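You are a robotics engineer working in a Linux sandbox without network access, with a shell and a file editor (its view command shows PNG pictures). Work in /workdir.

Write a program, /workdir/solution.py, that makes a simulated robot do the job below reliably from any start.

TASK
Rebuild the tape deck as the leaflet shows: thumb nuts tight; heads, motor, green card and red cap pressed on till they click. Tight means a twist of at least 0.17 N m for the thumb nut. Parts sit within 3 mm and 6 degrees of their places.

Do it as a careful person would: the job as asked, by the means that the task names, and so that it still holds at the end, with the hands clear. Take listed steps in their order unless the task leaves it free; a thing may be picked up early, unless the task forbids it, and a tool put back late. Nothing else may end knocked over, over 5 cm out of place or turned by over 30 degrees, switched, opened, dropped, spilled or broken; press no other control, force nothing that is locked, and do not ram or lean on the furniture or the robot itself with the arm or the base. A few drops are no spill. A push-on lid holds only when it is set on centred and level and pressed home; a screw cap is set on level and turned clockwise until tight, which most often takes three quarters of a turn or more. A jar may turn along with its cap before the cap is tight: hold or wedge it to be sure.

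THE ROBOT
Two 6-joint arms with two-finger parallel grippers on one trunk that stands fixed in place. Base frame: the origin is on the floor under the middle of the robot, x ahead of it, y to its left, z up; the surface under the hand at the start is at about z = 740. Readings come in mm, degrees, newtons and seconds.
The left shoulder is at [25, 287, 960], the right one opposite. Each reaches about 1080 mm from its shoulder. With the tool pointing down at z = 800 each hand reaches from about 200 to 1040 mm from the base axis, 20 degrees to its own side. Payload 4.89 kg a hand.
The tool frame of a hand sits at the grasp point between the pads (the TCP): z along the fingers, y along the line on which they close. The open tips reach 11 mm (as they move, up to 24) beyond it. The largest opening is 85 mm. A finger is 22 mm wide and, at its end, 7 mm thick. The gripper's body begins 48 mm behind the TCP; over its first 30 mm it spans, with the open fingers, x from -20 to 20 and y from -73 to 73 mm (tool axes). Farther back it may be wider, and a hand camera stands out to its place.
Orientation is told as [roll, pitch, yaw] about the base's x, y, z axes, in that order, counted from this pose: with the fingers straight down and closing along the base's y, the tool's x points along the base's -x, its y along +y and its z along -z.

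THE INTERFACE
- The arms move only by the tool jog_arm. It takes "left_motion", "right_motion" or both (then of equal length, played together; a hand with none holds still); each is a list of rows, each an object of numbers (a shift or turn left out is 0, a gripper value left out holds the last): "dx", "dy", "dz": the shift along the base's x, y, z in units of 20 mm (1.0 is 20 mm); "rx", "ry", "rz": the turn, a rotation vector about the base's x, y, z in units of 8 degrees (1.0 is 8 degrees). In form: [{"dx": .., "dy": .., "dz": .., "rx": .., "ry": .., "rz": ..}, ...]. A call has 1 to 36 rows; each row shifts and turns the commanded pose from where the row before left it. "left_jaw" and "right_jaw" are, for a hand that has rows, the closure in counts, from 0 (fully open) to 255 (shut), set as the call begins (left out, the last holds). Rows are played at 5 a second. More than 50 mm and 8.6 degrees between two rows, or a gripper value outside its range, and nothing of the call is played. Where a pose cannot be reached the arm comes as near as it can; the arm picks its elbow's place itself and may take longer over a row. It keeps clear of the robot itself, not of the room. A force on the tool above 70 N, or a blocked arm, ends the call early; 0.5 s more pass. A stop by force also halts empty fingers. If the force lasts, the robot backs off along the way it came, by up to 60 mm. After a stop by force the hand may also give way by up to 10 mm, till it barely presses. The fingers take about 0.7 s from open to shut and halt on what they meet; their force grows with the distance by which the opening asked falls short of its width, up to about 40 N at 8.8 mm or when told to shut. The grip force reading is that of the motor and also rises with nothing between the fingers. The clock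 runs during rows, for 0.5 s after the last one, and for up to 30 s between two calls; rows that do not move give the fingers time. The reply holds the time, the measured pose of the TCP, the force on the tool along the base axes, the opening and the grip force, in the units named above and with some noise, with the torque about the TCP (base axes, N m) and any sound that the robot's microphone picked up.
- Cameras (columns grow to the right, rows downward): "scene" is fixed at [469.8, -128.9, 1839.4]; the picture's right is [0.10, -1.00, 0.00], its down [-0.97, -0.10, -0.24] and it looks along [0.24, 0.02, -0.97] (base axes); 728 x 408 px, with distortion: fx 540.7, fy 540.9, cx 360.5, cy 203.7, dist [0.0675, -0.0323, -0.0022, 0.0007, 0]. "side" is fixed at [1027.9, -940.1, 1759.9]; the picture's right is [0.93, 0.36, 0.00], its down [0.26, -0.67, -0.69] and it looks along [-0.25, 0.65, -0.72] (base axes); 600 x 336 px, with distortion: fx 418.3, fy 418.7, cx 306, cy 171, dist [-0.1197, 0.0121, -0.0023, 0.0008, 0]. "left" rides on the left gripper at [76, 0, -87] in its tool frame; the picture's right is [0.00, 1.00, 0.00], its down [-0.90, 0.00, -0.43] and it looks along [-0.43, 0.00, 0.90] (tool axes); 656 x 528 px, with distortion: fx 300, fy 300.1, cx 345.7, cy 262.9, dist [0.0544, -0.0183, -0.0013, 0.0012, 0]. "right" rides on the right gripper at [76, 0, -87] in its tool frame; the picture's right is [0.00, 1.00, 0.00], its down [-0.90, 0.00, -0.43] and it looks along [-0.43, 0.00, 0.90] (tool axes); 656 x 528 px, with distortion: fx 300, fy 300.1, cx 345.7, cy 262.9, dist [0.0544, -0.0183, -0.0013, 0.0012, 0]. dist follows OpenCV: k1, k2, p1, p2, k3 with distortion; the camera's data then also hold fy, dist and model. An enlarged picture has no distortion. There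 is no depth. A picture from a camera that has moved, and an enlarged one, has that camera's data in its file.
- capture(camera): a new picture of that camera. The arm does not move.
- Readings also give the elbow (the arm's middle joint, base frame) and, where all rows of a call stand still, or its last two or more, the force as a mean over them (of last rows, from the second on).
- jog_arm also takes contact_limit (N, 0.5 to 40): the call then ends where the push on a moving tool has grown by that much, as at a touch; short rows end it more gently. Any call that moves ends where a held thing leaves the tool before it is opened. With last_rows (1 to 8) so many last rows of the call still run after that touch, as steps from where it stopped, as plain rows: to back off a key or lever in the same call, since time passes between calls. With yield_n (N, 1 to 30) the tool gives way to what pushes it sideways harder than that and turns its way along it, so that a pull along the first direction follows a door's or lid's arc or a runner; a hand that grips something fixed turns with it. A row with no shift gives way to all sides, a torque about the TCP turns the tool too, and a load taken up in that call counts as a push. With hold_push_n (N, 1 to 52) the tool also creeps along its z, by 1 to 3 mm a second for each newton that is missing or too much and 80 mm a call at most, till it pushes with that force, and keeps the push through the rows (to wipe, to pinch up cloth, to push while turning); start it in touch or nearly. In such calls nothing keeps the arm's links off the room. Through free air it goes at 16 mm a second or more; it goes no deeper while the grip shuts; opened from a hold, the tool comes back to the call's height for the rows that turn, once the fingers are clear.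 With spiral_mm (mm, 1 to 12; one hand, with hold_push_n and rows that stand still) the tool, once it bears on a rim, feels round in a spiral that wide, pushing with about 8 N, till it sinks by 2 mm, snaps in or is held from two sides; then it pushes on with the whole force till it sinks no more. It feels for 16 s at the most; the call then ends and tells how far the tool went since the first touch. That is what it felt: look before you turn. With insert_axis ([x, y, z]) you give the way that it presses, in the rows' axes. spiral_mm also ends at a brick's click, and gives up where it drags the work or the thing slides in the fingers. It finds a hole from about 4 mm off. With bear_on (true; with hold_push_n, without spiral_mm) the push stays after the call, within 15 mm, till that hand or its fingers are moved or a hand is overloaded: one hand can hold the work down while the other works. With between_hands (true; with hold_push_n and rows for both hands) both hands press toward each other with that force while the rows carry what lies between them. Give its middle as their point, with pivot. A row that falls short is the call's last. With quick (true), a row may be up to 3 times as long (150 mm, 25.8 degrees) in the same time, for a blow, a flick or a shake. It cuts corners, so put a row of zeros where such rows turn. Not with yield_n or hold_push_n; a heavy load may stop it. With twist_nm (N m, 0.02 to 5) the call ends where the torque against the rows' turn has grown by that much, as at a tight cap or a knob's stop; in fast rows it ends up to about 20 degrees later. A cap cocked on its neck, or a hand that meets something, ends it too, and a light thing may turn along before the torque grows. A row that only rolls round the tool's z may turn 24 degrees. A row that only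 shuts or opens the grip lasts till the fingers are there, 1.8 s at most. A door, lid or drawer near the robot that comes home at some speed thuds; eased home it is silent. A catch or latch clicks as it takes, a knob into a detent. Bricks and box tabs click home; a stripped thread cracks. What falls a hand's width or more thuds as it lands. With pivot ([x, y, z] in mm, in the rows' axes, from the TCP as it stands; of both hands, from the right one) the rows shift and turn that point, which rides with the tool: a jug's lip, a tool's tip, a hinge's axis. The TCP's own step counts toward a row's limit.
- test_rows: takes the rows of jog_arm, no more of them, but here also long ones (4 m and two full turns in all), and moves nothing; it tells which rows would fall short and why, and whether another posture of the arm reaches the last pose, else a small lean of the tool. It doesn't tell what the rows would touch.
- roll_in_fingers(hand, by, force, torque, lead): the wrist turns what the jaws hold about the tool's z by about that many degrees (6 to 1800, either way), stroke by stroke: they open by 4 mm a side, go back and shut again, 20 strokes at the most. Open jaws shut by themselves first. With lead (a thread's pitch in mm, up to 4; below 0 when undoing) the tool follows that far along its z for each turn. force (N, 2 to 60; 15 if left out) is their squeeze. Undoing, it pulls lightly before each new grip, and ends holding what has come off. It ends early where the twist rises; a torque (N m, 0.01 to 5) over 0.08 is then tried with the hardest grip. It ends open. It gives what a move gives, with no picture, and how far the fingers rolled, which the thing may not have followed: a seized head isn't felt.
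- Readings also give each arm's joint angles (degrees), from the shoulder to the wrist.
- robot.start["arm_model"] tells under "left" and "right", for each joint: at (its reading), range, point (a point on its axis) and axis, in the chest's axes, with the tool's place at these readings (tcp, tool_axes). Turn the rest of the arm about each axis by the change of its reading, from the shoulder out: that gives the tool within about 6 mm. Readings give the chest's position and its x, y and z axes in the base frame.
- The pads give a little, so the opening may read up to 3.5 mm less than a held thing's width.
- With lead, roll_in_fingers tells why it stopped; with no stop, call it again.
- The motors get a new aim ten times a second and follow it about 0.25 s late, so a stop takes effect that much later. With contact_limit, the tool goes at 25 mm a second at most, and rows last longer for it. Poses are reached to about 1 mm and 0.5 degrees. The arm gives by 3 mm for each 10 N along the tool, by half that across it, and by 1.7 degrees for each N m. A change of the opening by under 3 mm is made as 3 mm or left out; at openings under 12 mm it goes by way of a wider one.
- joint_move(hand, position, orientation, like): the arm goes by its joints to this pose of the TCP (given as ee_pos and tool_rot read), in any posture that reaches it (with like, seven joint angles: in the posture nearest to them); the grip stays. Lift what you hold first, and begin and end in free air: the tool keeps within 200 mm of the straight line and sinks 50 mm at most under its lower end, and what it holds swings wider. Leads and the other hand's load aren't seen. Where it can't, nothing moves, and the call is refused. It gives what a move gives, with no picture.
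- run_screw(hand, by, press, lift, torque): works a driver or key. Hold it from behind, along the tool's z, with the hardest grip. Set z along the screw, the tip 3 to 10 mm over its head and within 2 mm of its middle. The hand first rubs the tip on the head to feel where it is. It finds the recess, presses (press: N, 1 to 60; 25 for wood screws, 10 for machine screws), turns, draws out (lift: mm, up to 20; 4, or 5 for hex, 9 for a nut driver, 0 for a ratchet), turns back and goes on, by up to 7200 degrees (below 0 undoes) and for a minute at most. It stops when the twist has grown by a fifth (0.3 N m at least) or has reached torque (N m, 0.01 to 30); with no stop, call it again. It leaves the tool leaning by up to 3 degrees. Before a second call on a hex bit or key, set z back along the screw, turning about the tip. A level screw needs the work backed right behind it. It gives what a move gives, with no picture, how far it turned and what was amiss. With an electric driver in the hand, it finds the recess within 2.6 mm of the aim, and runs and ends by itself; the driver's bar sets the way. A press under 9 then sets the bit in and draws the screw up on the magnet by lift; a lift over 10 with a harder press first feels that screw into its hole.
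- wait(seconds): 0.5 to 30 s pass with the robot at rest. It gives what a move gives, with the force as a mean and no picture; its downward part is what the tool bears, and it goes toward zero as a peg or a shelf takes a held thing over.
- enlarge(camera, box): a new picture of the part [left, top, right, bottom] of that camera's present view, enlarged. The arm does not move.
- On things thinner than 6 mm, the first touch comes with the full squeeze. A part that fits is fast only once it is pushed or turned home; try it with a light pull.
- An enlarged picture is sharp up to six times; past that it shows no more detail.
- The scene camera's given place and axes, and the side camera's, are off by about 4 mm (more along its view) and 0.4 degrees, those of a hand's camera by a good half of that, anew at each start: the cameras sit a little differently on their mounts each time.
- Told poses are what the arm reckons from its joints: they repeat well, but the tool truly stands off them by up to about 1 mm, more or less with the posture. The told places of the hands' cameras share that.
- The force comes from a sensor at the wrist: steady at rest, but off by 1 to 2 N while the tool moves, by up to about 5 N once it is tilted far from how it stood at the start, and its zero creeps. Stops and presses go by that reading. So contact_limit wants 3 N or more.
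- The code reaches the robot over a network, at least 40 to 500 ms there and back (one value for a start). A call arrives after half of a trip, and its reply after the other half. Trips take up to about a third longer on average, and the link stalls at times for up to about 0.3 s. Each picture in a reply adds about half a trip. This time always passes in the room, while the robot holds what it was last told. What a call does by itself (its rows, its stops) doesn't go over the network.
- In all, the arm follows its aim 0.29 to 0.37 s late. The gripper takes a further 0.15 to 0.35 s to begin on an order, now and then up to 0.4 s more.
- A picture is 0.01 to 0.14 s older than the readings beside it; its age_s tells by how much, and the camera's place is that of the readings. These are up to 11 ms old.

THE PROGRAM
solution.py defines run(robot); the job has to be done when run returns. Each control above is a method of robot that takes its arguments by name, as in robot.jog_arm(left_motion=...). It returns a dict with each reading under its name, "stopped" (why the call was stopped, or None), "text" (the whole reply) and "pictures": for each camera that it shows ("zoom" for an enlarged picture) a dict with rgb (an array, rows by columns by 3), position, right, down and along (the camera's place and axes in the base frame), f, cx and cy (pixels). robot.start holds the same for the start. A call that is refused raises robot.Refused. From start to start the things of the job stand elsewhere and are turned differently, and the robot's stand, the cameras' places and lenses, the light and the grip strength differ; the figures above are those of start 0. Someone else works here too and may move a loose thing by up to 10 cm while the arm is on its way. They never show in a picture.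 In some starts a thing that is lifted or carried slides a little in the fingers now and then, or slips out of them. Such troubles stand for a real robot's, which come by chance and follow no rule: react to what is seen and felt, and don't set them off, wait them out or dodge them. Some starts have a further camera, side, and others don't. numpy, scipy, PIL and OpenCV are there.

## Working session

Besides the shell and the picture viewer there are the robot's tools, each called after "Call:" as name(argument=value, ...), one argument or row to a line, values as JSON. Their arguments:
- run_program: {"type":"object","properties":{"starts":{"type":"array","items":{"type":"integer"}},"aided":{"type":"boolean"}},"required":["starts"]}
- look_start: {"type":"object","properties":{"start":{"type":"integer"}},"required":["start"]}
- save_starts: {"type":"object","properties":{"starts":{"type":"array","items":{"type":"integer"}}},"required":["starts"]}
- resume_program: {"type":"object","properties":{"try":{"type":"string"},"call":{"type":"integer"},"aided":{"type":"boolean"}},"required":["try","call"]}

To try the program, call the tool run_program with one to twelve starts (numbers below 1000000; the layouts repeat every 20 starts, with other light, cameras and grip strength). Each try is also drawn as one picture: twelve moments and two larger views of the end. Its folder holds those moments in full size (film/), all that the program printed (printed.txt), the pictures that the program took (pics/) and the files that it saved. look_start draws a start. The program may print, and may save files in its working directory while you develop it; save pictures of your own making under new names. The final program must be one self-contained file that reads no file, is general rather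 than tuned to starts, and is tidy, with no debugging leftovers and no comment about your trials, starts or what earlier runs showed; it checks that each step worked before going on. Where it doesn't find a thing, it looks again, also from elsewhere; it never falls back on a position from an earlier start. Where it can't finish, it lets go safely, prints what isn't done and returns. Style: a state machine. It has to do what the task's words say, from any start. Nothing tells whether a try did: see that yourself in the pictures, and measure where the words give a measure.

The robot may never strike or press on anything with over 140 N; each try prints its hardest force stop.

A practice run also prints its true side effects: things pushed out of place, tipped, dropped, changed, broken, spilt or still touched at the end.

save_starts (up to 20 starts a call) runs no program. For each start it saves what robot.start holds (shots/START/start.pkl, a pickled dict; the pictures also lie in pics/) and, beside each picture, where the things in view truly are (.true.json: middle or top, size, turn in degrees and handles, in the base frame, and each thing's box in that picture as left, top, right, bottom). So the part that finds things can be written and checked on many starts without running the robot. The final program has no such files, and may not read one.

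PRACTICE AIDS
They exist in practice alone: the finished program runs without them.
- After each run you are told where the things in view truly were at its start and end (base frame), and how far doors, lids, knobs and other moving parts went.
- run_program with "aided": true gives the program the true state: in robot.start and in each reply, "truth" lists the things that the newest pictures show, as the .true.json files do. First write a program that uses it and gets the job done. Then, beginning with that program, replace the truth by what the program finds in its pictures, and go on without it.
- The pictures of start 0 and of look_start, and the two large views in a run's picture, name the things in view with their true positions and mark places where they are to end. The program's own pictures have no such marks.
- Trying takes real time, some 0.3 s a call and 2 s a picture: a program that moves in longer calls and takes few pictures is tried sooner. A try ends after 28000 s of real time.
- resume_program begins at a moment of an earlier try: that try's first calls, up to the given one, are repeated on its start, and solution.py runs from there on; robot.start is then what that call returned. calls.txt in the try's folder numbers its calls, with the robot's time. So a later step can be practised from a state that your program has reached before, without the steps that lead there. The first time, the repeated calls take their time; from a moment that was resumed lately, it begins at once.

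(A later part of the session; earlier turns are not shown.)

```bash
cd /workdir && cat src/30_vision.py src/40_scene.py
```

```text
# ---------------------------------------------------------------- seeing

TABLE_TINT = (-0.24, -0.26)


def disc(radius):
    return cv2.getStructuringElement(cv2.MORPH_ELLIPSE, (2 * int(radius) + 1,) * 2)


def fingertip(opening):
    """How far the tips reach beyond the TCP."""
    return float(np.interp(opening, [0, 18, 31, 45, 58, 72, 85],
                           [23.4, 23.2, 22.6, 21.0, 18.7, 14.9, 10.2]))


def gripper_boxes(opening):
    """The fingers, their links and the palm, in the tool's frame."""
    tip, gap = fingertip(opening), opening / 2
    boxes = [(-20, 20, -45, 45, -95, -48)]
    for half, y0, y1, z0, z1 in ((11, gap, gap + 7, tip - 37.5, tip),
                                 (9, gap + 7, gap + 13.5, tip - 40, tip - 5.5),
                                 (19, gap, gap + 34, tip - 62, tip - 38),
                                 (19, min(gap, 20), 76, -95, tip - 62)):
        boxes += [(-half, half, y0, y1, z0, z1), (-half, half, -y1, -y0, z0, z1)]
    return boxes


class View:
    """An enlarged picture from a hand's camera, with the hand as it stood."""

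    def __init__(self, picture, tool, mount, opening):
        self.rgb = np.asarray(picture["rgb"])
        self.size = np.array(self.rgb.shape[1::-1])
        self.focal = picture["f"]
        self.centre = np.array([picture["cx"], picture["cy"]])
        self.tool = tool
        self.gripper = Shape(boxes=gripper_boxes(opening), step=20.0)
        self._tinted = {}
        self.mount_on(mount)

    def mount_on(self, mount):
        self.camera = self.tool @ mount
        self.eye = self.camera[:3, 3]
        self._responses = {}

    def project(self, points):
        """Pixels of points in the base frame, and their depths."""
        local = (points - self.eye) @ self.camera[:3, :3]
        depth = np.maximum(local[..., 2], 1e-3)
        return local[..., :2] / depth[..., None] * self.focal + self.centre, depth

    def ray(self, pixel):
        return self.camera[:3, :3] @ np.append((pixel - self.centre) / self.focal, 1.0)

    def inside(self, pixels, border=3):
        return ((pixels > border) & (pixels < self.size - 1 - border)).all(-1)

    def unblocked(self, points, others=()):
        """Which points neither the gripper nor the other (shape, pose) pairs hide."""
        free = np.ones(len(points), bool)
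        for shape, pose in ((self.gripper, self.tool), *others):
            back = inverse(pose)
            free &= ~shape.hides(apply(back, points), apply(back, self.eye), 0.6)
        return free

    def per_mm(self, point):
        """Pixels to the millimetre at the point."""
        return self.focal / float(self.project(point)[1])

    @cached_property
    def image(self):
        """The picture smoothed, with its grain evened out between dark and bright."""
        return cv2.GaussianBlur(np.sqrt(np.float32(self.rgb) + 4), (0, 0), 0.8)

    @cached_property
    def tints(self):
        """Each pixel's log red / green, log blue / green and log green, less the table's there."""
        red, green, blue = cv2.split(np.log(cv2.GaussianBlur(np.float32(self.rgb), (0, 0), 1.2) + 6))
        tints = np.dstack([red - green, blue - green, green])
        sample = tints[4::8, 4::8]
        table = (np.abs(sample[..., :2] - TABLE_TINT) < 0.13).all(2)
        usual = np.float32(np.median(sample[table], 0) if table.sum() > 80 else (*TABLE_TINT, 4.5))
        table = np.float32((np.abs(sample - usual) < (0.08, 0.08, 0.7)).all(2))
        light = (cv2.GaussianBlur(table * (sample[..., 2] - usual[2]), (0, 0), 7)
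                 / (cv2.GaussianBlur(table, (0, 0), 7) + 0.02))
        tints[..., 2] -= cv2.resize(light, tuple(self.size))
        return tints - usual

    @cached_property
    def foreign(self):
        """The pixels that do not show the bare table, which looks less green in the shade."""
        shade = np.minimum(self.tints[..., 2], 0)
        mask = np.hypot(self.tints[..., 0] + 0.1 * shade, self.tints[..., 1] + 0.04 * shade) > 0.11
        return cv2.morphologyEx(mask.astype(np.uint8), cv2.MORPH_CLOSE, disc(2)) > 0

    def tinted(self, tint):
        """The pixels that may show a thing of this tint; a dark thing may look any darker, and a
        bright one may be lost in glare."""
        if tint not in self._tinted:
            red, blue = np.abs(tint[:2])
            hue = np.hypot(tint[0] - 0.27, tint[1] - 0.16)
            room = np.array([0.07 + 0.2 * red, 0.08 + 0.25 * blue, 0.3 + 1.5 * hue])
            darker = np.array([0, 0, 5.0 * (tint[2] < -0.6)])
            mask = cv2.inRange(self.tints, tuple(tint - room - darker), tuple(tint + room)) > 0
            self._tinted[tint] = mask | (self.rgb[..., 0] > 232) if tint[2] > 0.05 else mask
        return self._tinted[tint]

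    def silhouette(self, *placements, grow=0):
        """The pixels that the (shape, pose) pairs cover."""
        mask = np.zeros(self.size[::-1], np.uint8)
        for shape, pose in placements:
            for solid in shape.solids:
                pixels, depth = self.project(apply(pose, solid))
                if (depth > 5).sum() > 2:
                    cv2.fillConvexPoly(mask, cv2.convexHull(pixels[depth > 5].round().astype(np.int32)), 1)
        return (cv2.dilate(mask, disc(grow)) if grow else mask) > 0

    def edges(self, shape, pose, others=()):
        """The shape's edge points in sight: places, pixels, normals in the picture, depths."""
        points, tangents = shape.edges(apply(inverse(pose), self.eye))
        points, ahead = apply(pose, points), apply(pose, points + 0.1 * tangents)
        pixels, depth = self.project(points)
        along = self.project(ahead)[0] - pixels
        length = np.linalg.norm(along, axis=1) + 1e-9
        keep = self.inside(pixels) & (length * depth > 0.03 * self.focal)
        keep[keep] = self.unblocked(points[keep], others)
        normals = np.c_[-along[:, 1], along[:, 0]] / length[:, None]
        return points[keep], pixels[keep], normals[keep], depth[keep]

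    def nearest_edges(self, pixels, normals, reach):
        """Along each normal, the offset and the contrast of the likeliest edge within reach."""
        offsets = np.arange(-reach - 2, reach + 3.0)
        tangents = np.c_[-normals[:, 1], normals[:, 0]]
        profile = 0
        for aside in (-1.5, 0.0, 1.5):
            at = (pixels + aside * tangents)[:, None] + offsets[:, None] * normals[:, None]
            profile = profile + cv2.remap(self.image, at.astype(np.float32), None, cv2.INTER_LINEAR,
                                          borderMode=cv2.BORDER_REPLICATE) / 3
        slope = np.linalg.norm(profile[:, 2:] - profile[:, :-2], axis=2)
        offsets, inner = offsets[2:-2], slope[:, 1:-1]
        peaks = inner * ((inner >= slope[:, 2:]) & (inner > slope[:, :-2]))
        best = (np.sqrt(peaks) * np.exp(-0.5 * (offsets / (0.6 * reach)) ** 2)).argmax(1)
        row = np.arange(len(best))
        before, top, after = (slope[row, best + i] for i in range(3))
        fine = 0.5 * (before - after) / np.minimum(before - 2 * top + after, -1e-6)
        return offsets[best] + np.clip(fine, -0.5, 0.5), peaks[row, best]

    def responses(self, scale):
        """For eight directions, how much each pixel of the scaled picture looks like an edge."""
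        if scale not in self._responses:
            small = cv2.resize(self.image, None, fx=scale, fy=scale, interpolation=cv2.INTER_AREA)
            dx, dy = (cv2.Sobel(small, -1, *order, scale=0.25) for order in ((1, 0), (0, 1)))
            slopes = [np.linalg.norm(dx * np.cos(angle) + dy * np.sin(angle), axis=2)
                      for angle in np.arange(8) * np.pi / 8]
            clear = [np.maximum(slopes[i] - slopes[(i + 4) % 8] - 0.1, 0) for i in range(8)]
            self._responses[scale] = np.array([cv2.GaussianBlur(c / (c + 0.6), (0, 0), 0.8)
                                               for c in clear])
        return self._responses[scale]


def scan(view, shape, pose, reach, normal=UP, others=(), grain=0.7):
    """Slides the shape over the plane with this normal; returns the best score and its pose."""
    middle = apply(pose, shape.middle)
    centre, depth = view.project(middle)
    scale = min(1.0, float(np.ceil(10 * depth / (view.focal * grain))) / 10)
    _, pixels, normals, _ = view.edges(shape, pose, others)
    if len(pixels) < 12:
        return 0.0, pose
    span = max(1, int(reach * view.focal / depth * scale))
    responses = view.responses(scale)
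    columns, rows = np.round((pixels + 0.5) * scale - 0.5).astype(int).T
    sectors = np.round(np.arctan2(normals[:, 1], normals[:, 0]) * 8 / np.pi).astype(int) % 8
    every = max(1, len(pixels) // 160)
    steps = np.arange(-span, span + 1)
    rows = np.clip(rows[::every, None] + steps, 0, responses.shape[1] - 1)
    columns = np.clip(columns[::every, None] + steps, 0, responses.shape[2] - 1)
    scores = responses[sectors[::every, None, None], rows[:, :, None], columns[:, None]].mean(0)
    row, column = np.unravel_index(scores.argmax(), scores.shape)
    ray = view.ray(centre + np.array([steps[column], steps[row]]) / scale)
    found = view.eye + ray * ((middle - view.eye) @ normal) / (ray @ normal)
    return float(scores.max()), shift(*(found - middle)) @ pose


def edge_equations(view, shape, pose, reach, others):
    """For each edge point that has a match: its place, the direction in which a move shows in
    the picture, how far the match lies that way (mm) and a weight."""
    points, pixels, normals, depth = view.edges(shape, pose, others)
    if not len(points):
        return points, points, depth, depth
    per_mm = view.focal / depth
    offsets, contrast = view.nearest_edges(pixels, normals, max(3, int(reach * np.median(per_mm))))
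    inward = -((pixels - view.centre) * normals).sum(1) / view.focal
    directions = np.c_[normals, inward] @ view.camera[:3, :3].T
    return points, directions, offsets / per_mm, np.clip((contrast - 0.2) / 0.6, 0, 1)


def twist_rows(points, directions, frame):
    """How a shift and a turn, along and about the frame's axes, show at the edge points."""
    arms = np.radians(np.cross(points - frame[:3, 3], directions))
    return np.c_[directions @ frame[:3, :3], arms @ frame[:3, :3]]


def twisted(frame, twist):
    """The move, in the base frame, that a shift and a turn in the given frame amount to."""
    return frame @ placed(spin(twist[3:]), twist[:3]) @ inverse(frame)


def solve_robustly(rows, errors, weights, reach, spread, gone):
    """The step that best meets the edges; spread tells how far from its start each value may go."""
    stiffness = (1.0 / np.maximum(spread, 1e-4)) ** 2
    step = np.zeros(len(stiffness))
    for _ in range(6):
        trust = weights / (1 + ((errors - rows @ step) / (0.3 * reach)) ** 2)
        step = np.linalg.solve(rows.T @ (rows * trust[:, None]) + np.diag(stiffness),
                               rows.T @ (trust * errors) - stiffness * gone)
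    return step


def fit(views, shape, pose, spread, axes=np.eye(4), others=(), reaches=(2, 1.4, 1, 0.7, 0.7)):
    """Moves the shape, along and about the given axes, onto the edges in the pictures."""
    gone = np.zeros(6)
    for reach in reaches:
        frame = placed(axes, apply(pose, shape.middle))
        matches = [edge_equations(view, shape, pose, reach, others) for view in views]
        points, directions, errors, weights = (np.concatenate(part) for part in zip(*matches))
        step = solve_robustly(twist_rows(points, directions, frame), errors, weights, reach,
                              np.array(spread, float), gone)
        gone += step
        pose = twisted(frame, step) @ pose
    return pose


def support(views, shape, pose, others=(), tolerance=0.5):
    """The share of the shape's edges in sight that the pictures bear out."""
    matches = [edge_equations(view, shape, pose, 2 * tolerance, others) for view in views]
    _, _, errors, weights = (np.concatenate(part) for part in zip(*matches))
    return float((weights * (np.abs(errors) < tolerance)).sum() / max(len(errors), 30))


def calibrate(views, mount, deck):
    """Finds how the camera truly sits on the hand, from pictures of the deck from all round."""
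    spread = np.array([20, 20, 0.05, 0.02, 0.02, 5, 3, 3, 3, 0.3, 0.3, 0.3])
    gone = np.zeros(12)
    for reach in (5, 4, 3, 2, 1.4, 1, 0.7, 0.7):
        frame, equations = placed(np.eye(4), deck[:3, 3]), []
        for view in views:
            points, directions, errors, weights = edge_equations(view, DECK, deck, reach, ())
            equations.append((np.c_[twist_rows(points, directions, frame),
                                    -twist_rows(points, directions, view.camera)], errors, weights))
        step = solve_robustly(*(np.concatenate(part) for part in zip(*equations)), reach, spread, gone)
        gone += step
        deck = twisted(frame, step[:6]) @ deck
        mount = mount @ twisted(np.eye(4), step[6:])
        for view in views:
            view.mount_on(mount)
    return mount, deck


# ---------------------------------------------------------------- the scene

GRID_CORNER, GRID_SIZE = np.array([200.0, -800.0]), (1100, 1600)
LEVEL = (20, 20, 1e-4, 1e-4, 1e-4, 20)


class Trouble(Exception):
    """Something did not go as planned."""


@dataclass(eq=False)
class Thing:
    kind: Kind
    pose: np.ndarray
    likeness: float = 0.0

    @property
    def middle(self):
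        return apply(self.pose, self.kind.shape.middle)

    @property
    def upright(self):
        return self.pose[2, 2] > 0.95


def placements(things):
    return [(thing.kind.shape, thing.pose) for thing in things]


def from_above(view, mask, height):
    """A mask of the view, cast on the level grid of 1 mm cells at this height."""
    lens = np.array([[view.focal, 0, view.centre[0]], [0, view.focal, view.centre[1]], [0, 0, 1]])
    plane = np.c_[[0, 1, 0], [1, 0, 0], (*GRID_CORNER, height) - view.eye]
    return cv2.warpPerspective(mask.astype(np.uint8), lens @ view.camera[:3, :3].T @ plane, GRID_SIZE[::-1],
                               flags=cv2.INTER_NEAREST | cv2.WARP_INVERSE_MAP) > 0


def chart(views, height, known=()):
    """For each cell, how many views show it, and how many of them show it as bare table."""
    seen, bare = np.zeros((2, *GRID_SIZE), np.uint8)
    for view in views:
        clear = ~view.silhouette((view.gripper, view.tool), *known, grow=5 * view.focal / (view.eye[2] - TABLE))
        seen += from_above(view, clear, height)
        bare += from_above(view, clear & ~view.foreign, height)
    return seen, bare


def patches(mask, smallest):
    """The outlines, in the base frame, of the mask's patches of at least this area."""
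    outlines = cv2.findContours(mask.astype(np.uint8), cv2.RETR_EXTERNAL, cv2.CHAIN_APPROX_NONE)[0]
    return [np.float32(outline[:, 0, ::-1] + GRID_CORNER) for outline in outlines
            if cv2.contourArea(outline) >= smallest]


def cells(points):
    """Points of the base frame as the corners of a polygon on the grid."""
    return (np.asarray(points)[:, :2] - GRID_CORNER)[:, ::-1].round().astype(np.int32)


def rectangle(outline):
    """The middle, the length, the width and the heading of the rectangle round an outline."""
    middle, (length, width), yaw = cv2.minAreaRect(outline)
    return (middle, length, width, yaw) if length > width else (middle, width, length, yaw + 90)


def best_view(views, points, others=(), share=0.8):
    """The view that shows the points best, if any shows that share of them."""
    middle = points.mean(0)
    shown = [(view.inside(view.project(points)[0]) & view.unblocked(points, others)).mean() for view in views]
    sharp = [view.focal * (view.eye[2] - middle[2]) / np.sum((view.eye - middle) ** 2) for view in views]
    best = int(np.argmax(np.power(shown, 4) * sharp))
    return views[best] if shown[best] >= share else None


def likeness(view, kind, pose, others, covered):
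    """How well the picture bears out such a part there, from 0 to about 1: by its edges, by its
    colour, and by the table showing round it but not through it."""
    per_mm = view.per_mm(apply(pose, kind.shape.middle))
    body = view.silhouette((kind.shape, pose))
    away = cv2.distanceTransform((~body).astype(np.uint8), cv2.DIST_L2, 3)
    rim, body = (away > 2) & (away < 3 + 2 * per_mm) & ~covered, body & ~covered
    if not body.any():
        return 0.0
    outline = view.foreign[body].mean() - (view.foreign[rim].mean() if rim.any() else 0)
    colour = min(1.0, view.tinted(kind.colour[:3])[body].mean() / kind.colour[3])
    edges = support([view], kind.shape, pose, others, max(0.5, 1.2 / per_mm))
    return float(np.sqrt(colour) * (outline + edges) / 2)


class Patch:
    """Something on the table, in a coarse picture that is 1 on it, -1 on the bare table and 0
    where the view is blocked."""

    def __init__(self, view, outline, covered):
        self.view = view
        self.spot, self.length, _, self.direction = rectangle(outline)
        middle = np.array([*self.spot, TABLE + 8])
        self.scale = 1 / view.per_mm(middle)
        self.size = int(2 * self.length + 50)
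        self.corner = view.project(middle)[0] - self.size / 2 / self.scale
        self.picture = self.crop(np.where(covered, 0, np.where(view.foreign, 1, -1)))
        own = np.zeros(self.picture.shape, np.uint8)
        cv2.fillPoly(own, [self.pixels(np.c_[outline, np.full(len(outline), middle[2])]).astype(np.int32)], 1)
        self.own = cv2.dilate(own, disc(7)) > 0

    def crop(self, image):
        return cv2.warpAffine(np.float32(image), np.c_[np.eye(2), -self.corner] * self.scale, (self.size,) * 2)

    def pixels(self, points):
        return (self.view.project(points)[0] - self.corner) * self.scale

    def match(self, shape, pose):
        """Slides the shape's silhouette over the patch; returns the best score and its pose."""
        solids = [self.pixels(apply(pose, solid)) for solid in shape.solids]
        low, high = np.vstack(solids).min(0) - 6, np.vstack(solids).max(0) + 7
        body = np.zeros((high - low)[::-1].astype(int), np.uint8)
        if max(body.shape) > self.size:
            return -1.0, pose
        for solid in solids:
            cv2.fillConvexPoly(body, cv2.convexHull(np.int32((solid - low - 0.5) * 8 + 4)), 1, shift=3)
        rim = cv2.dilate(body, disc(5)) - cv2.dilate(body, disc(2))
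        scores = cv2.matchTemplate(np.where(self.own, self.picture, np.minimum(self.picture, 0)),
                                   np.float32(body / body.sum() - rim / rim.sum()) / 2, cv2.TM_CCORR)
        _, score, _, at = cv2.minMaxLoc(scores)
        middle = apply(pose, shape.middle)
        ray = self.view.ray(self.view.project(middle)[0] + (at - low) / self.scale)
        return score, shift(*(self.view.eye + ray * (middle[2] - self.view.eye[2]) / ray[2] - middle)) @ pose

    def guesses(self, kind):
        """The poses in which such a part would best make this patch."""
        extent = np.ptp(kind.shape.outline, axis=0)
        tinted = self.crop(self.view.tinted(kind.colour[:3]))[self.own].sum()
        if extent[0] > 1.8 * self.length + 10 or tinted < 0.2 * kind.colour[3] * extent[0] * extent[1]:
            return []
        guesses = []
        for rest in (STANDING, *kind.rests):
            yaws = range(0, 360, 10) if rest[2, 2] < 0.5 else [0] if kind.round else range(0, 180, 10)
            matches = [self.match(kind.shape, kind.resting(rest, self.spot, yaw))
                       for yaw in ([self.direction] if kind is BAR else yaws)]
            peaks = [(score, kind, pose) for i, (score, pose) in enumerate(matches)
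                     if score >= max(matches[(i + near) % len(matches)][0] for near in range(-3, 4))]
            guesses += sorted(peaks, key=lambda peak: -peak[0])[:4]
        return guesses


def recognise(view, outline, kinds, others):
    """The likeliest part of these kinds that lies within the outline, if any is likely."""
    covered = view.silhouette((view.gripper, view.tool), *others, grow=3)
    patch = Patch(view, outline, covered)
    guesses = sorted((guess for kind in kinds for guess in patch.guesses(kind)), key=lambda guess: -guess[0])
    things = []
    for match, kind, pose in guesses:
        if match > guesses[0][0] - 0.3:
            pose = fit([view], kind.shape, pose, LEVEL, others=others)
            things.append(Thing(kind, pose, likeness(view, kind, pose, others, covered)))
    return max((thing for thing in things if thing.likeness > 0.45), key=lambda thing: thing.likeness, default=None)


def unknown_thing(outline):
    middle, length, width, yaw = rectangle(outline)
    return Thing(Kind("unknown thing", Shape(boxes=[block(length / 2, width / 2, 0, 25)], step=5.0)),
                 placed(turn("z", yaw), (*middle, TABLE)))


class Scene:
    """What is known of the table: the deck, the leaflet, the mounted and the loose things."""

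    def __init__(self, views):
        _, bare = chart(views, TABLE + 4)
        outlines = patches(cv2.morphologyEx(np.minimum(bare, 1), cv2.MORPH_OPEN, disc(8)), 20000)
        if not outlines:
            raise Trouble("the table is not in sight")
        table = np.zeros(GRID_SIZE, np.uint8)
        cv2.fillConvexPoly(table, cv2.convexHull(cells(np.vstack(outlines))), 1)
        self.table = cv2.erode(table, disc(9)) > 0
        self.mounted = []
        self.loose = []
        self.deck = self.find_deck(views)
        self.leaflet = self._find_leaflet(views)

    def _large_patches(self, views, height):
        seen, bare = chart(views, height)
        solid = cv2.morphologyEx(np.uint8(self.table & (seen > 0) & (bare == 0)), cv2.MORPH_CLOSE, disc(4))
        return [rectangle(outline) for outline in patches(cv2.morphologyEx(solid, cv2.MORPH_OPEN, disc(40)), 1)]

    def find_deck(self, views):
        """The deck's pose, wherever it stands in these views."""
        guesses = []
        for middle, length, width, yaw in self._large_patches(views, TABLE + PLATE - 2):
            if abs(length - 270) < 35 and abs(width - 190) < 35:
                near = sorted(views, key=lambda view: distance(view.eye, middle))[:6]
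                for flip in (0, 180):
                    pose = placed(turn("z", yaw + flip), (*middle, TABLE + PLATE))
                    for view in near:
                        found = fit([view], DECK, pose, LEVEL, reaches=(8, 6, 4, 2))
                        guesses.append((support([view], DECK, found, self.on_deck(found), 1.2), pose, found))
        if not guesses:
            raise Trouble("the chassis is not in sight")
        pose = max(guesses, key=lambda guess: sum(other[0] for other in guesses if other[1] is guess[1]))[1]
        return fit(sorted(views, key=lambda view: distance(view.eye, pose[:3, 3]))[:6], DECK, pose, LEVEL,
                   reaches=(8, 6, 4, 3, 2))

    def _find_leaflet(self, views):
        for middle, length, width, yaw in self._large_patches(views, TABLE + 4):
            if length > 350:
                back = turn("z", yaw + (90 if np.sin(np.radians(yaw)) < 0 else -90))
                return placed(back, (*middle, TABLE)) @ shift(-width / 2, 0, 0)
        raise Trouble("the leaflet is not in sight")

    def on_deck(self, deck):
        """The (shape, pose) pairs of the mounted parts, for this pose of the deck."""
        return [(step.kind.shape, deck @ shift(*step.place)) for step in self.mounted]

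    def fixtures(self):
        """The (shape, pose) pairs of the deck, of what is mounted on it and of the leaflet."""
        return [(DECK, self.deck), *self.on_deck(self.deck), (LEAFLET, self.leaflet)]

    def notice(self, views, spot=(0, 0), reach=np.inf):
        """Renews the loose things within reach of the spot, as far as these views show them."""
        deck = self.fixtures()[:-1]
        kinds = dict.fromkeys(step.kind for step in STEPS if step not in self.mounted)
        self.loose = [thing for thing in self.loose if distance(thing.middle, spot) > reach
                      or not best_view(views, apply(thing.pose, thing.kind.shape.outline), deck)]
        for dissent in (0, 0.5, 0.5):       # shiny parts mirror the table in some views
            known = placements(self.loose)
            seen, bare = chart(views, TABLE + 8, self.fixtures() + known)
            solid = np.uint8(self.table & (seen > 0) & (bare <= dissent * seen))
            solid = cv2.morphologyEx(solid, cv2.MORPH_CLOSE, disc(2))
            unknown = []
            for outline in patches(cv2.morphologyEx(solid, cv2.MORPH_OPEN, disc(3)), 50):
                middle = outline.mean(0)
                border = np.c_[middle + 1.2 * (outline - middle), np.full(len(outline), TABLE + 8)]
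                view = best_view(views, border[::len(border) // 12], deck, 0.5)
                if view and distance(middle, spot) < reach:
                    near = [pair for pair in known if distance(pair[1][:3, 3], middle) < pair[0].radius + 80]
                    thing = recognise(view, outline, kinds, deck + near)
                    (self.loose if thing else unknown).append(thing or unknown_thing(outline))
            if dissent and len(self.loose) == len(known):
                break
        self.loose += unknown

    def refit_deck(self, view, others):
        """Corrects the deck's pose by a close view; tells whether the view bears it out."""
        others = self.on_deck(self.deck) + others
        for reaches in ((2, 1.4, 1, 0.7, 0.7), (8, 6, 4, 3, 2, 1.4, 1, 0.7)):
            deck = fit([view], DECK, self.deck, (5, 5, 0.05, 1e-4, 1e-4, 1), others=others, reaches=reaches)
            if support([view], DECK, deck, others) > 0.5:
                self.deck = deck
                return True
        return False

    def rise(self, view, step):
        """How far above its place the view shows a step's part on its pin; None if it is not there."""
        shape, place, others = step.kind.shape, self.deck @ shift(*step.place), self.fixtures()[:-1]
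        poses = [fit([view], shape, raised(place, height), (0.2, 0.2, 3, 1e-4, 1e-4, 3), others=others)
                 for height in np.arange(0, step.length + 2, 3.5)]
        supports = [support([view], shape, pose, others) for pose in poses]
        best = int(np.argmax(np.add(supports, 0.1 * (np.arange(len(poses)) == 0))))
        trace("rise", view, step, poses, supports, best, others)
        return poses[best][2, 3] - place[2, 3] if supports[best] > 0.25 else None
```

```bash
cd /workdir && cat src/50_arm.py src/60_plan.py; cat devrun.py
```

```text
# ---------------------------------------------------------------- the arms

JAW_OPENINGS = (0, 8.8, 18.4, 31.3, 45.2, 58.5, 72.4, 85.3)
JAW_COUNTS = (255, 230, 200, 160, 120, 80, 40, 0)
OPEN = 85.0
LONGEST_STRETCH = 815.0


class Link:
    """The robot, and what it has read last."""

    def __init__(self, robot):
        self.robot = robot
        self.readings = dict(robot.start)
        self.clicked = False

    def call(self, control, **arguments):
        try:
            reply = getattr(self.robot, control)(**arguments)
        except self.robot.Refused as refusal:
            raise Trouble(f"{control} was refused: {refusal}") from None
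        self.readings.update(reply)
        self.clicked |= any(line.startswith("heard") and ("snap" in line or "click" in line)
                            for line in reply["text"].splitlines())
        return reply


@dataclass
class Posture:
    """The arm's elbow and wrist joints, how far it is stretched and how far its hand is twisted."""
    joints: np.ndarray
    stretch: float
    azimuth: float
    twist: float


class Arm:
    def __init__(self, link, name):
        self.link, self.name = link, name
        self.side = 1 if name == "left" else -1
        self.base = np.array([60.0, 420.0 * self.side, 960.0])
        self.lens = link.readings["pictures"][name]
        camera = shift(*self.lens["position"])
        camera[:3, :3] = np.array([self.lens[axis] for axis in ("right", "down", "along")]).T
        camera[:3, :3] = Rotation.from_matrix(camera[:3, :3]).as_matrix()
        self.mount = inverse(self.pose) @ camera
        self.parking = tool_pose((420, 650 * self.side, 1080), 0)

    def reading(self, name):
        return self.link.readings[f"{self.name}_{name}"]

    @property
    def pose(self):
        pose = shift(*self.reading("ee_pos"))
        pose[:3, :3] = Rotation.from_euler("xyz", self.reading("tool_rot"), degrees=True).as_matrix()
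        return pose @ FINGERS_DOWN

    @property
    def opening(self):
        return self.reading("opening")

    def posture(self, pose):
        """How the arm stands when the tool has this pose, if it can."""
        along = pose[:3, 2]
        wrist = pose[:3, 3] - 242 * along
        away = distance(wrist, self.base)
        if away < 250:
            return None
        azimuth = np.radians(heading(wrist - self.base)) + self.side * np.arcsin(134 / away)
        ahead, aside = turn("z", np.degrees(azimuth))[:3, :2].T
        outward = np.cross(along, aside)
        outward /= np.linalg.norm(outward)
        inner = wrist - 100 * outward + 127 * self.side * aside
        out, up = (inner - self.base) @ ahead, inner[2] - self.base[2]
        stretch = float(np.hypot(out, up))
        twist = np.degrees(np.arctan2(np.cross(outward, pose[:3, 0]) @ along, -outward @ pose[:3, 0]))
        if not 200 < stretch < LONGEST_STRETCH or abs(twist) > 170 or abs(along @ aside) > 0.9:
            return None
        rise = np.arctan2(up, out) + np.arccos((stretch ** 2 + 425 ** 2 - 392 ** 2) / (850 * stretch))
        elbow = self.base + 425 * (np.cos(rise) * ahead + np.sin(rise) * UP)
        joints = np.array([elbow, inner, wrist - 100 * outward, wrist + 15 * outward])
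        return Posture(joints, stretch, float(np.degrees(azimuth)), float(twist))

    def _attitude(self, pose):
        """The tool's lean, and its yaw as counted without passing the wrist's stop."""
        lean = lean_of(-pose[:3, 2])
        facing = heading(pose[:3, 3] - 242 * pose[:3, 2] - self.base) + 12 * self.side
        return lean, facing + wrap(heading(-(spin(-lean) @ pose)[:3, 0]) - facing)

    def line(self, start, goal, pace=40.0):
        """The poses of the rows that lead straight from one pose to another."""
        (lean, yaw), (last_lean, last_yaw) = self._attitude(start), self._attitude(goal)
        run, tip = goal[:3, 3] - start[:3, 3], last_lean - lean
        count = int(max(np.linalg.norm(run) / pace, (np.linalg.norm(tip) + abs(last_yaw - yaw)) / 8)) + 1
        return [placed(spin(lean + share * tip) @ turn("z", yaw + share * (last_yaw - yaw)) @ FINGERS_DOWN,
                       start[:3, 3] + share * run) for share in np.arange(1, count + 1) / count]

    def jog(self, rows, **options):
        return self.link.call("jog_arm", **{f"{self.name}_motion": rows}, **options)

    def play(self, poses, **options):
        """Goes through the poses and comes to rest; returns why it was stopped, if it was."""
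        rows = []
        for start, end in zip([self.pose, *poses], poses):
            step = *(end[:3, 3] - start[:3, 3]) / 20, *rotation_between(start, end) / 8
            rows.append(dict(zip(("dx", "dy", "dz", "rx", "ry", "rz"), map(float, step))))
        rows.append({})
        for first in range(0, len(rows), 36):
            stopped = self.jog(rows[first:first + 36], **options)["stopped"]
            if stopped:
                return stopped
        return None

    def follow(self, poses, **options):
        """Goes a way on which nothing is expected to be met."""
        stopped = self.play(poses, **options)
        if stopped:
            raise Trouble(f"the {self.name} arm was {stopped}")

    def move(self, goal, pace=40.0, **options):
        self.follow(self.line(self.pose, goal, pace), **options)

    def settle(self, goal):
        """Corrects what is left of the way to the goal; the arm ignores steps of under a millimetre."""
        for _ in range(2):
            if (distance(self.pose[:3, 3], goal[:3, 3]) > 0.35
                    or np.linalg.norm(rotation_between(self.pose, goal)) > 0.4):
                self.play([raised(goal, 4), goal])

    def jaws(self, opening):
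        """The option of a move that sets the fingers to this opening."""
        return {f"{self.name}_jaw": int(round(np.interp(opening, JAW_OPENINGS, JAW_COUNTS)))}

    def set_fingers(self, opening):
        self.jog([{}, {}], **self.jaws(opening))

    def enlarge(self, box):
        picture = self.link.call("enlarge", camera=self.name, box=[int(side) for side in box])
        return View(picture["pictures"]["zoom"], self.pose, self.mount, self.opening)

    def look_at(self, points):
        """An enlarged view that holds the points, as far as the camera sees them."""
        local = apply(inverse(self.pose @ self.mount), points)
        flat = local[:, :2] / np.maximum(local[:, 2:], 20)
        size = np.array(self.lens["rgb"].shape[1::-1])
        bulge = 1 + self.lens["dist"][0] * np.minimum((flat ** 2).sum(1, keepdims=True), 1)
        pixels = np.clip(flat * bulge * self.lens["f"] + (self.lens["cx"], self.lens["cy"]), 0, size)
        half = size / 2 * np.clip((np.ptp(pixels, axis=0) / size).max(), 1 / 6, 0.95)
        middle = np.clip((pixels.min(0) + pixels.max(0)) / 2, half, size - half)
        return self.enlarge([*(middle - half), *(middle + half)])

# ---------------------------------------------------------------- planning

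HOVER = 95.0
BALL = np.array([direction / np.linalg.norm(direction) for direction in np.array(
    np.meshgrid(*[(-2, -1, 0, 1, 2)] * 2, (-2, -1, 0))).reshape(3, -1).T if np.abs(direction).max() == 2])


def surface(box, step):
    """Points all over a box."""
    spans = [np.linspace(low, high, int((high - low) / step) + 2) for low, high in np.reshape(box, (3, 2))]
    points = np.array(np.meshgrid(*spans)).reshape(3, -1).T
    return points[((points == points.min(0)) | (points == points.max(0))).any(1)]


@cache
def hand_points(opening):
    """Points all over the hand and its camera, in the tool's frame."""
    boxes = [*gripper_boxes(opening), (62, 97, -20, 20, -117, -81), (-55, -31, -16, 16, -122, -80)]
    body = [(40 * np.cos(angle), 40 * np.sin(angle), z)
            for angle in np.arange(24) * np.pi / 12 for z in range(-95, -240, -12)]
    return np.vstack([body, *(surface(box, 4 if box[5] > 0 else 7) for box in boxes)])


class Space:
    """How high things stand at each cell of the table, for telling where a hand has room."""

    def __init__(self, obstacles):
        self.heights = np.full(GRID_SIZE, TABLE, np.float32)
        solids = [apply(pose, solid) for shape, pose in obstacles for solid in shape.solids]
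        for solid in sorted(solids, key=lambda solid: solid[:, 2].max()):
            cv2.fillConvexPoly(self.heights, cv2.convexHull(cells(solid)), float(solid[:, 2].max()))
        self.tight, self.wide = (cv2.dilate(self.heights, disc(margin)) for margin in (2, 7))

    def clearances(self, points):
        """How far the points are above the things, these being widened a little and a good deal."""
        at = tuple(np.clip(cells(points)[:, ::-1], 0, np.subtract(GRID_SIZE, 1)).T)
        return (points[:, 2] - self.tight[at]).min(), (points[:, 2] - self.wide[at]).min()

    def room(self, arm, pose, opening, load=np.zeros((0, 3))):
        """The arm's posture and the clearances of arm, hand and load, or None if out of reach."""
        posture = arm.posture(pose)
        if posture is None:
            return None
        elbow, inner = posture.joints[:2]
        joints = np.vstack([posture.joints, *(inner + share * (elbow - inner) for share in (0.15, 0.3, 0.5))])
        limbs = (joints[:, None] + 52 * BALL).reshape(-1, 3)
        return posture, *self.clearances(np.vstack([apply(pose, hand_points(int(opening))), apply(pose, load), limbs]))

    def cost(self, arm, pose, opening, rise=HOVER):
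        """How awkward it is to come down to this pose; infinite if that cannot be done."""
        above = arm.posture(raised(pose, rise))
        room = above and self.room(arm, pose, opening)
        if not room or room[1] < 0.7:
            return np.inf
        posture, _, wide = room
        return (2 * (wide < 0.7) + max(0, max(posture.stretch, above.stretch) - 770) / 20
                + abs(posture.twist) / 300 + max(0, abs(posture.twist) - 140) / 15)

    def route(self, arm, goal, opening, load=np.zeros((0, 3))):
        """The rows of a free way from where the tool is to the goal."""
        start = arm.pose
        for rise in (0, 30, 70, 120, 200):
            height = max(start[2, 3], goal[2, 3]) + rise
            first, last = (raised(pose, height - pose[2, 3]) for pose in (start, goal))
            for back in (0, 120, 250):
                corners = [start, *(shift(*(back * (arm.base - pose[:3, 3]) * (1, 1, 0)
                                            / distance(arm.base, pose[:3, 3]))) @ pose for pose in (first, last)), goal]
                legs = [leg for leg in zip(corners, corners[1:]) if not np.allclose(*leg, atol=0.01)]
                rooms = (self.room(arm, pose, opening, load) for leg in legs for pose in arm.line(*leg, 12))
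                if all(room and room[2] > 6 for room in rooms):
                    return [pose for leg in legs for pose in arm.line(*leg)]
        raise Trouble(f"the {arm.name} arm has no free way")


def grasp(kind, angle, swing, rest=None):
    """The tool's pose in a part's frame, closing across the part at this angle and swung away from
    its axis, and the width between the pads. rest is the part's pose, if it does not stand."""
    width = kind.widths[0 if kind.round else int(angle % 180 == 0)]
    tool = tool_pose((0, 0, 0), angle, swing)
    across, along = tool[:3, 0], tool[:3, 2]
    if rest is None:
        slope = abs(across[2])
        edge = np.clip(2.5 / max(slope, 1e-6), 4, 11)
        tip = (kind.hold + edge * slope) * UP + (11 - edge) * across * np.sign(across[2])
    else:
        tip = kind.waist * UP + 6 * along
        for up, floor in ((UP, 0), (rest[2, :3], (kind.shape.outline @ rest[2, :3]).min())):
            tip += up * max(0, floor + 1.5 + 11 * abs(across @ up) - tip @ up)
    return placed(tool, tip - fingertip(width) * along), width


@dataclass
class Plan:
    """An arm takes a thing with the tool at pick, and sets it down with the tool at put."""
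    cost: float
    arm: Arm
    thing: Thing
    width: float
    opening: float
    pick: np.ndarray
    put: np.ndarray = None
    mounts: bool = False


class Planner:
    """Finds how a loose thing gets to its place: at once, or by way of a free spot on the table."""

    def __init__(self, scene, arms, thing, step):
        self.scene, self.arms, self.thing, self.step = scene, arms, thing, step
        self.space = Space(scene.fixtures() + placements(other for other in scene.loose if other is not thing))
        self.seats = [seat for arm in arms for seat in self._seats(arm)]

    def _angles(self):
        return range(0, 360, 15 if self.thing.kind.round else 90)

    def _seats(self, arm):
        """The ways in which this arm can hold the part at its place."""
        kind, place = self.step.kind, self.scene.deck @ shift(*self.step.place)
        for angle in self._angles():
            tool, width = grasp(kind, angle, 0)
            tool = tool @ shift(kind.off_centre, 0, 0)
            cost = self.space.cost(arm, place @ tool, width + 6, self.step.hover)
            if cost < np.inf and width < 70:
                yield Plan(cost, arm, self.thing, width, width + 6, place @ tool)

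    def picks(self, arm, pose, swings):
        """The ways in which this arm can take the part from that pose, the best first."""
        kind, upright, picks = self.thing.kind, pose[2, 2] > 0.95, []
        for angle, swing in product(self._angles(), swings):
            tool, width = grasp(kind, angle, swing, None if upright else pose)
            tool = pose @ tool @ shift(kind.off_centre, 0, 0)
            if abs(tool[2, 1]) < 0.13 and tool[2, 2] < -0.4 and width < 70:
                lean = np.degrees(np.arccos(min(1.0, -tool[2, 2])))
                for gap in (6.0, 3.5):
                    cost = self.space.cost(arm, tool, width + 2 * gap)
                    if cost < np.inf:
                        turning = np.linalg.norm(rotation_between(arm.pose, tool)) / 200
                        picks.append(Plan(cost + (6 - gap) + turning + (lean / 30) ** 2, arm, self.thing,
                                          width, width + 2 * gap, tool))
                        break
        return sorted(picks, key=lambda pick: pick.cost)

    def direct(self, pose):
        plans = [replace(pick, cost=pick.cost + seat.cost + distance(arm.pose[:3, 3], pose[:3, 3]) / 500,
                         put=seat.pick, mounts=True)
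                 for arm in {seat.arm for seat in self.seats} for pick in self.picks(arm, pose, [0])
                 for seat in self.seats if seat.arm is arm and seat.width == pick.width]
        return min(plans, key=lambda plan: plan.cost, default=None)

    def _spots(self):
        """Free spots on the table, those least out of the way first."""
        free = (self.space.heights <= TABLE) & self.scene.table
        room = cv2.distanceTransform(free.astype(np.uint8), cv2.DIST_L2, 5)[::25, ::25]
        room -= self.thing.kind.shape.radius
        spots = np.argwhere(room > 22) * 25 + GRID_CORNER
        place = apply(self.scene.deck, self.step.place)
        ways = sum(np.linalg.norm(spots - end[:2], axis=1) for end in (self.thing.middle, place))
        costs = ways / 300 + np.maximum(0, 50 - room[room > 22]) / 15
        return [(costs[i], spots[i]) for i in np.argsort(costs)]

    def _by_table(self, pose, swings, rest, onward):
        """The best plan that takes the thing from this pose and sets it down so resting, at a spot
        from which onward finds a next move."""
        kind, picks, best = self.thing.kind, {}, None
        for arm in self.arms:
            for pick in self.picks(arm, pose, swings):
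                held = inverse(pick.pick) @ pose
                picks.setdefault((arm, *np.round(held[:3, 2], 1)), (pick, held))
        picks = sorted(picks.values(), key=lambda entry: entry[0].cost)[:8]
        for detour, spot in self._spots() if picks else ():
            if best and detour + picks[0][0].cost + 2 > best.cost:
                break
            goals = [kind.resting(rest, spot, yaw) for yaw in range(0, 360, 30)]
            plans = [(min((self._put(pick, goal @ inverse(held), detour) for pick, held in picks),
                          key=lambda plan: plan.cost), goal) for goal in goals]
            for plan, goal in sorted(plans, key=lambda entry: entry[0].cost):
                if plan.cost < (best.cost if best else np.inf) and onward(goal):
                    best = plan
        return best

    def _put(self, pick, put, detour):
        lean = np.degrees(np.arccos(min(1.0, -put[2, 2])))
        cost = self.space.cost(pick.arm, put, pick.width + 10) if lean < 66 else np.inf
        return replace(pick, cost=pick.cost + detour + (lean / 30) ** 2 + cost, put=put)

    def stand_up(self, pose, swings=(-45, 45)):
        return self._by_table(pose, swings, STANDING, self.direct)

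    def plan(self):
        """The next move of the thing, or None if no hand can take it where it lies."""
        pose = self.thing.pose
        if self.thing.upright:
            return self.direct(pose) or self.stand_up(pose, range(-60, 61, 10))
        return (self.stand_up(pose, [sign * swing for sign in (1, -1) for swing in range(25, 70, 10)])
                or self._by_table(pose, range(-150, 151, 10), placed(pose, 0), self.stand_up))
"""dev hooks: tracing, checkpoints"""
import sys,os,pickle,time,traceback
sys.path.insert(0,'/workdir')
import numpy as np,cv2
import sol,dbg
from sol import *
np.set_printoptions(precision=2,suppress=True,linewidth=200)
N=[0];calls=[0];JOB=[None]
def save(name,im):
    N[0]+=1;os.makedirs('dbg',exist_ok=True);cv2.imwrite('dbg/%03d_%s.jpg'%(N[0],name.replace(' ','_')),im,[1,88]);return N[0]
def keep(view,**k):
    os.makedirs('views',exist_ok=True)
    pickle.dump(dict(pic=dict(rgb=view.rgb.astype(np.uint8),f=view.focal,cx=view.centre[0],cy=view.centre[1]),tool=view.tool,mount=inverse(view.tool)@view.camera,opening=view.opening,**k),open('views/%03d.pkl'%N[0],'wb'))
def diff(a,b): return np.r_[b[:3,3]-a[:3,3],rotation_between(a,b)]
def P(*a): print(*a,file=LOG,flush=True)
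def T(p): return '(%.0f,%.0f,%.0f y%.0f l%.0f)'%(*p[:3,3],heading(-p[:3,0]),np.degrees(np.arcsin(np.clip(p[2,0],-1,1))))
def read(job):
    a=job.arm;r=job.link.readings
    extra=[l for l in r['text'].split('\n') if not l.startswith(('left_','right_','time_s','chest','heard','left joints','right joints','stopped'))]
    return 'open %.1f grip %.0f F %s M %s stop=%s %s'%(a.opening,a.reading('grip_force'),a.reading('wrist_force'),a.reading('moment'),r['stopped'],extra)
def state_of(job):
    sc=job.scene
    if sc is None: return None
    kn=lambda t:(t.kind.name,t.pose,t.kind.shape.outline.max(0),t.likeness)
    return dict(table=np.packbits(sc.table),deck=sc.deck,leaflet=sc.leaflet,mounted=[STEPS.index(s) for s in sc.mounted],loose=[kn(t) for t in sc.loose],mounts=[a.mount for a in job.arms],todo=[STEPS.index(s) for s in job.todo],lens=job.arms[0].lens)
def restore(job,S):
    sc=Scene.__new__(Scene);job.scene=sc;K={k.name:k for k in KINDS}
    sc.table=np.unpackbits(S['table']).reshape(GRID_SIZE)>0;sc.deck=S['deck'];sc.leaflet=S['leaflet'];sc.mounted=[STEPS[i] for i in S['mounted']]
    sc.loose=[Thing(K.get(n) or Kind('unknown thing',Shape(boxes=[block(r[0],r[1],0,25)])),p,*l) for n,p,r,*l in S['loose'] if n!='unknown'];job.todo=[STEPS[i] for i in S['todo']]
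    for a,m in zip(job.arms,S['mounts']): a.mount=m
def trace(what,job,*a):
    if what=='rise':
        v=job;step,poses,sup,best,oth=a;n=save('rise '+step.kind.name,dbg.overlay(v,[(step.kind.shape,poses[best])],oth));keep(v,what='rise',step=STEPS.index(step),state=state_of(JOB[0]))
        P('  #%d rise'%n,' '.join('%s%.1f:%.2f'%('*'*(i==best),p[2,3]-764-step.place[2],s) for i,(p,s) in enumerate(zip(poses,sup)) if i<4 or i==best));return
    if what=='trouble': P('  TROUBLE',a[0],read(job) if job.plan else '');return
    if what=='state':
        nm=a[0].__name__
        P('== %s [%s] call %d t=%.0f real=%.0f'%(nm,job.step.kind.name if job.todo else '',calls[0],job.link.readings['time_s'],time.time()-T0))
        if nm=='choose' and job.held is None: os.makedirs('ck',exist_ok=True);pickle.dump(state_of(job),open('ck/%d.pkl'%calls[0],'wb'))
    elif what=='scene':
        vs=a[0]
        if len(vs)==1:
            n=save('scene',dbg.overlay(vs[0],placements(job.scene.loose)));keep(vs[0],state=state_of(job),what='scene')
            P('  #%d'%n,[(t.kind.name[:9]+('' if t.upright else '_'),round(t.likeness,2)) for t in job.scene.loose if vs[0].inside(vs[0].project(t.middle)[0])])
        else: P('  ',[(t.kind.name[:9]+('' if t.upright else '_'),t.middle[:2].round().tolist(),round(t.likeness,2)) for t in job.scene.loose])
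    elif what=='calibrated':
        arm,vs=a;nom=np.eye(4);q=np.radians(25.47);nom[:3,:3]=np.array([[0,1,0],[-np.cos(q),0,-np.sin(q)],[-np.sin(q),0,np.cos(q)]]).T;nom[:3,3]=[76,0,-87]
        P('  mount',arm.name,diff(nom,arm.mount),'deck',job.scene.deck[:3,3],round(heading(job.scene.deck[:,0]),2),'support',np.array([support([v],DECK,job.scene.deck) for v in vs]))
        for v in vs: P('     resid',diff(job.scene.deck,fit([v],DECK,job.scene.deck,(3,3,3,1e-4,1e-4,1))));save('cal',dbg.overlay(v,[(DECK,job.scene.deck)]));keep(v,deck=job.scene.deck,what='cal',arm=arm.name)
    elif what=='fit':
        v,items=a[:2];n=save('fit '+job.step.kind.name,dbg.overlay(v,items));keep(v,what='fit',kind=job.step.kind.name,poses=[p for s,p in items],state=state_of(job))
        P('  #%d fit'%n,items[0][1][:3,3],'support',[round(support([v],s,p),2) for s,p in items],*a[2:])
    elif what=='plan':
        p=job.plan;P('  plan',p.arm.name,'%.1f w%.0f'%(p.cost,p.width),T(p.pick),T(p.put),'mounts' if p.mounts else 'aside')
    elif what=='read': P('  ',a[0],read(job))
    elif what=='held':
        v,before=a[:2];sh=job.step.kind.shape;n=save('held '+job.step.kind.name,dbg.overlay(v,[(sh,v.tool@job.held)]));keep(v,what='held',kind=job.step.kind.name,before=before,held=job.held,state=state_of(job))
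        P('  #%d held'%n,job.held[:3,3],'change',diff(before,job.held),'support %.2f'%support([v],sh,v.tool@job.held),*a[2:])
    elif what=='deck':
        v,before=a[:2];oth=[(job.step.kind.shape,v.tool@job.held),*job.scene.fixtures()[1:-1]] if job.held is not None else job.scene.fixtures()[1:-1]+[(job.step.kind.shape,job.scene.deck@shift(*job.step.place))]
        n=save('deck',dbg.overlay(v,[(DECK,job.scene.deck)],oth));pl=shift(*job.step.place)
        P('  #%d deck change'%n,diff(before@pl,job.scene.deck@pl),'support %.2f'%support([v],DECK,job.scene.deck,oth))
    elif what=='prerelease':
        if job.held is None: return
        v=job.arm.look_at(around(apply(job.scene.deck,job.step.place),90));d0=job.scene.deck
        oth=job.scene.on_deck(d0)+[(job.step.kind.shape,v.tool@job.held)];d=fit([v],DECK,d0,(5,5,.05,1e-4,1e-4,1),others=oth)
        n=save('pre',dbg.overlay(v,[(DECK,d),oth[-1]],oth[:-1]));keep(v,what='pre',kind=job.step.kind.name,held=job.held,state=state_of(job))
        P('  #%d pre'%n,(inverse(d@shift(*job.step.place))@v.tool@job.held)[:3,3],'support %.2f'%support([v],DECK,d,oth))
    elif what=='seat': P('  ',a[1],'off',diff(a[0],job.arm.pose),read(job))
    else: P('  ',what,*a)
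sol.trace=trace
_call=Link.call
def call(self,control,**k):
    calls[0]+=1;r=_call(self,control,**k)
    snd=[l for l in r['text'].split('\n') if l.startswith('heard')]
    if snd: P('   SOUND',calls[0],snd)
    return r
Link.call=call
_vi=View.__init__
def vi(self,picture,tool,mount,opening): _vi(self,picture,tool,mount,opening);self.opening=opening
View.__init__=vi
def main(robot,resume=None,body=None,skip=(),after=None):
    global LOG,T0
    LOG=open('log.txt','w');T0=time.time();P('wall',time.strftime('%H:%M:%S'))
    try:
        if resume:
            S=pickle.load(open('/workdir/runs/%s/ck/%d.pkl'%resume,'rb'));calls[0]=resume[1]
            robot.start.setdefault('pictures',{})
            for h in HANDS: robot.start['pictures'][h]=S['lens']
            job=Job(robot);restore(job,S);sv=job.survey
            def first(): job.survey=sv;return job.choose
            job.survey=first
        else: job=Job(robot)
        JOB[0]=job;job.todo=[s for s in job.todo if STEPS.index(s) not in skip]
        body(job) if body else job.run()
        if after: after(job)
        import resource;P('END real=%.0f wall=%s mem=%d'%(time.time()-T0,time.strftime('%H:%M:%S'),resource.getrusage(0).ru_maxrss/1000))
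    except Exception:
        P(traceback.format_exc());print(traceback.format_exc()[-600:])
```

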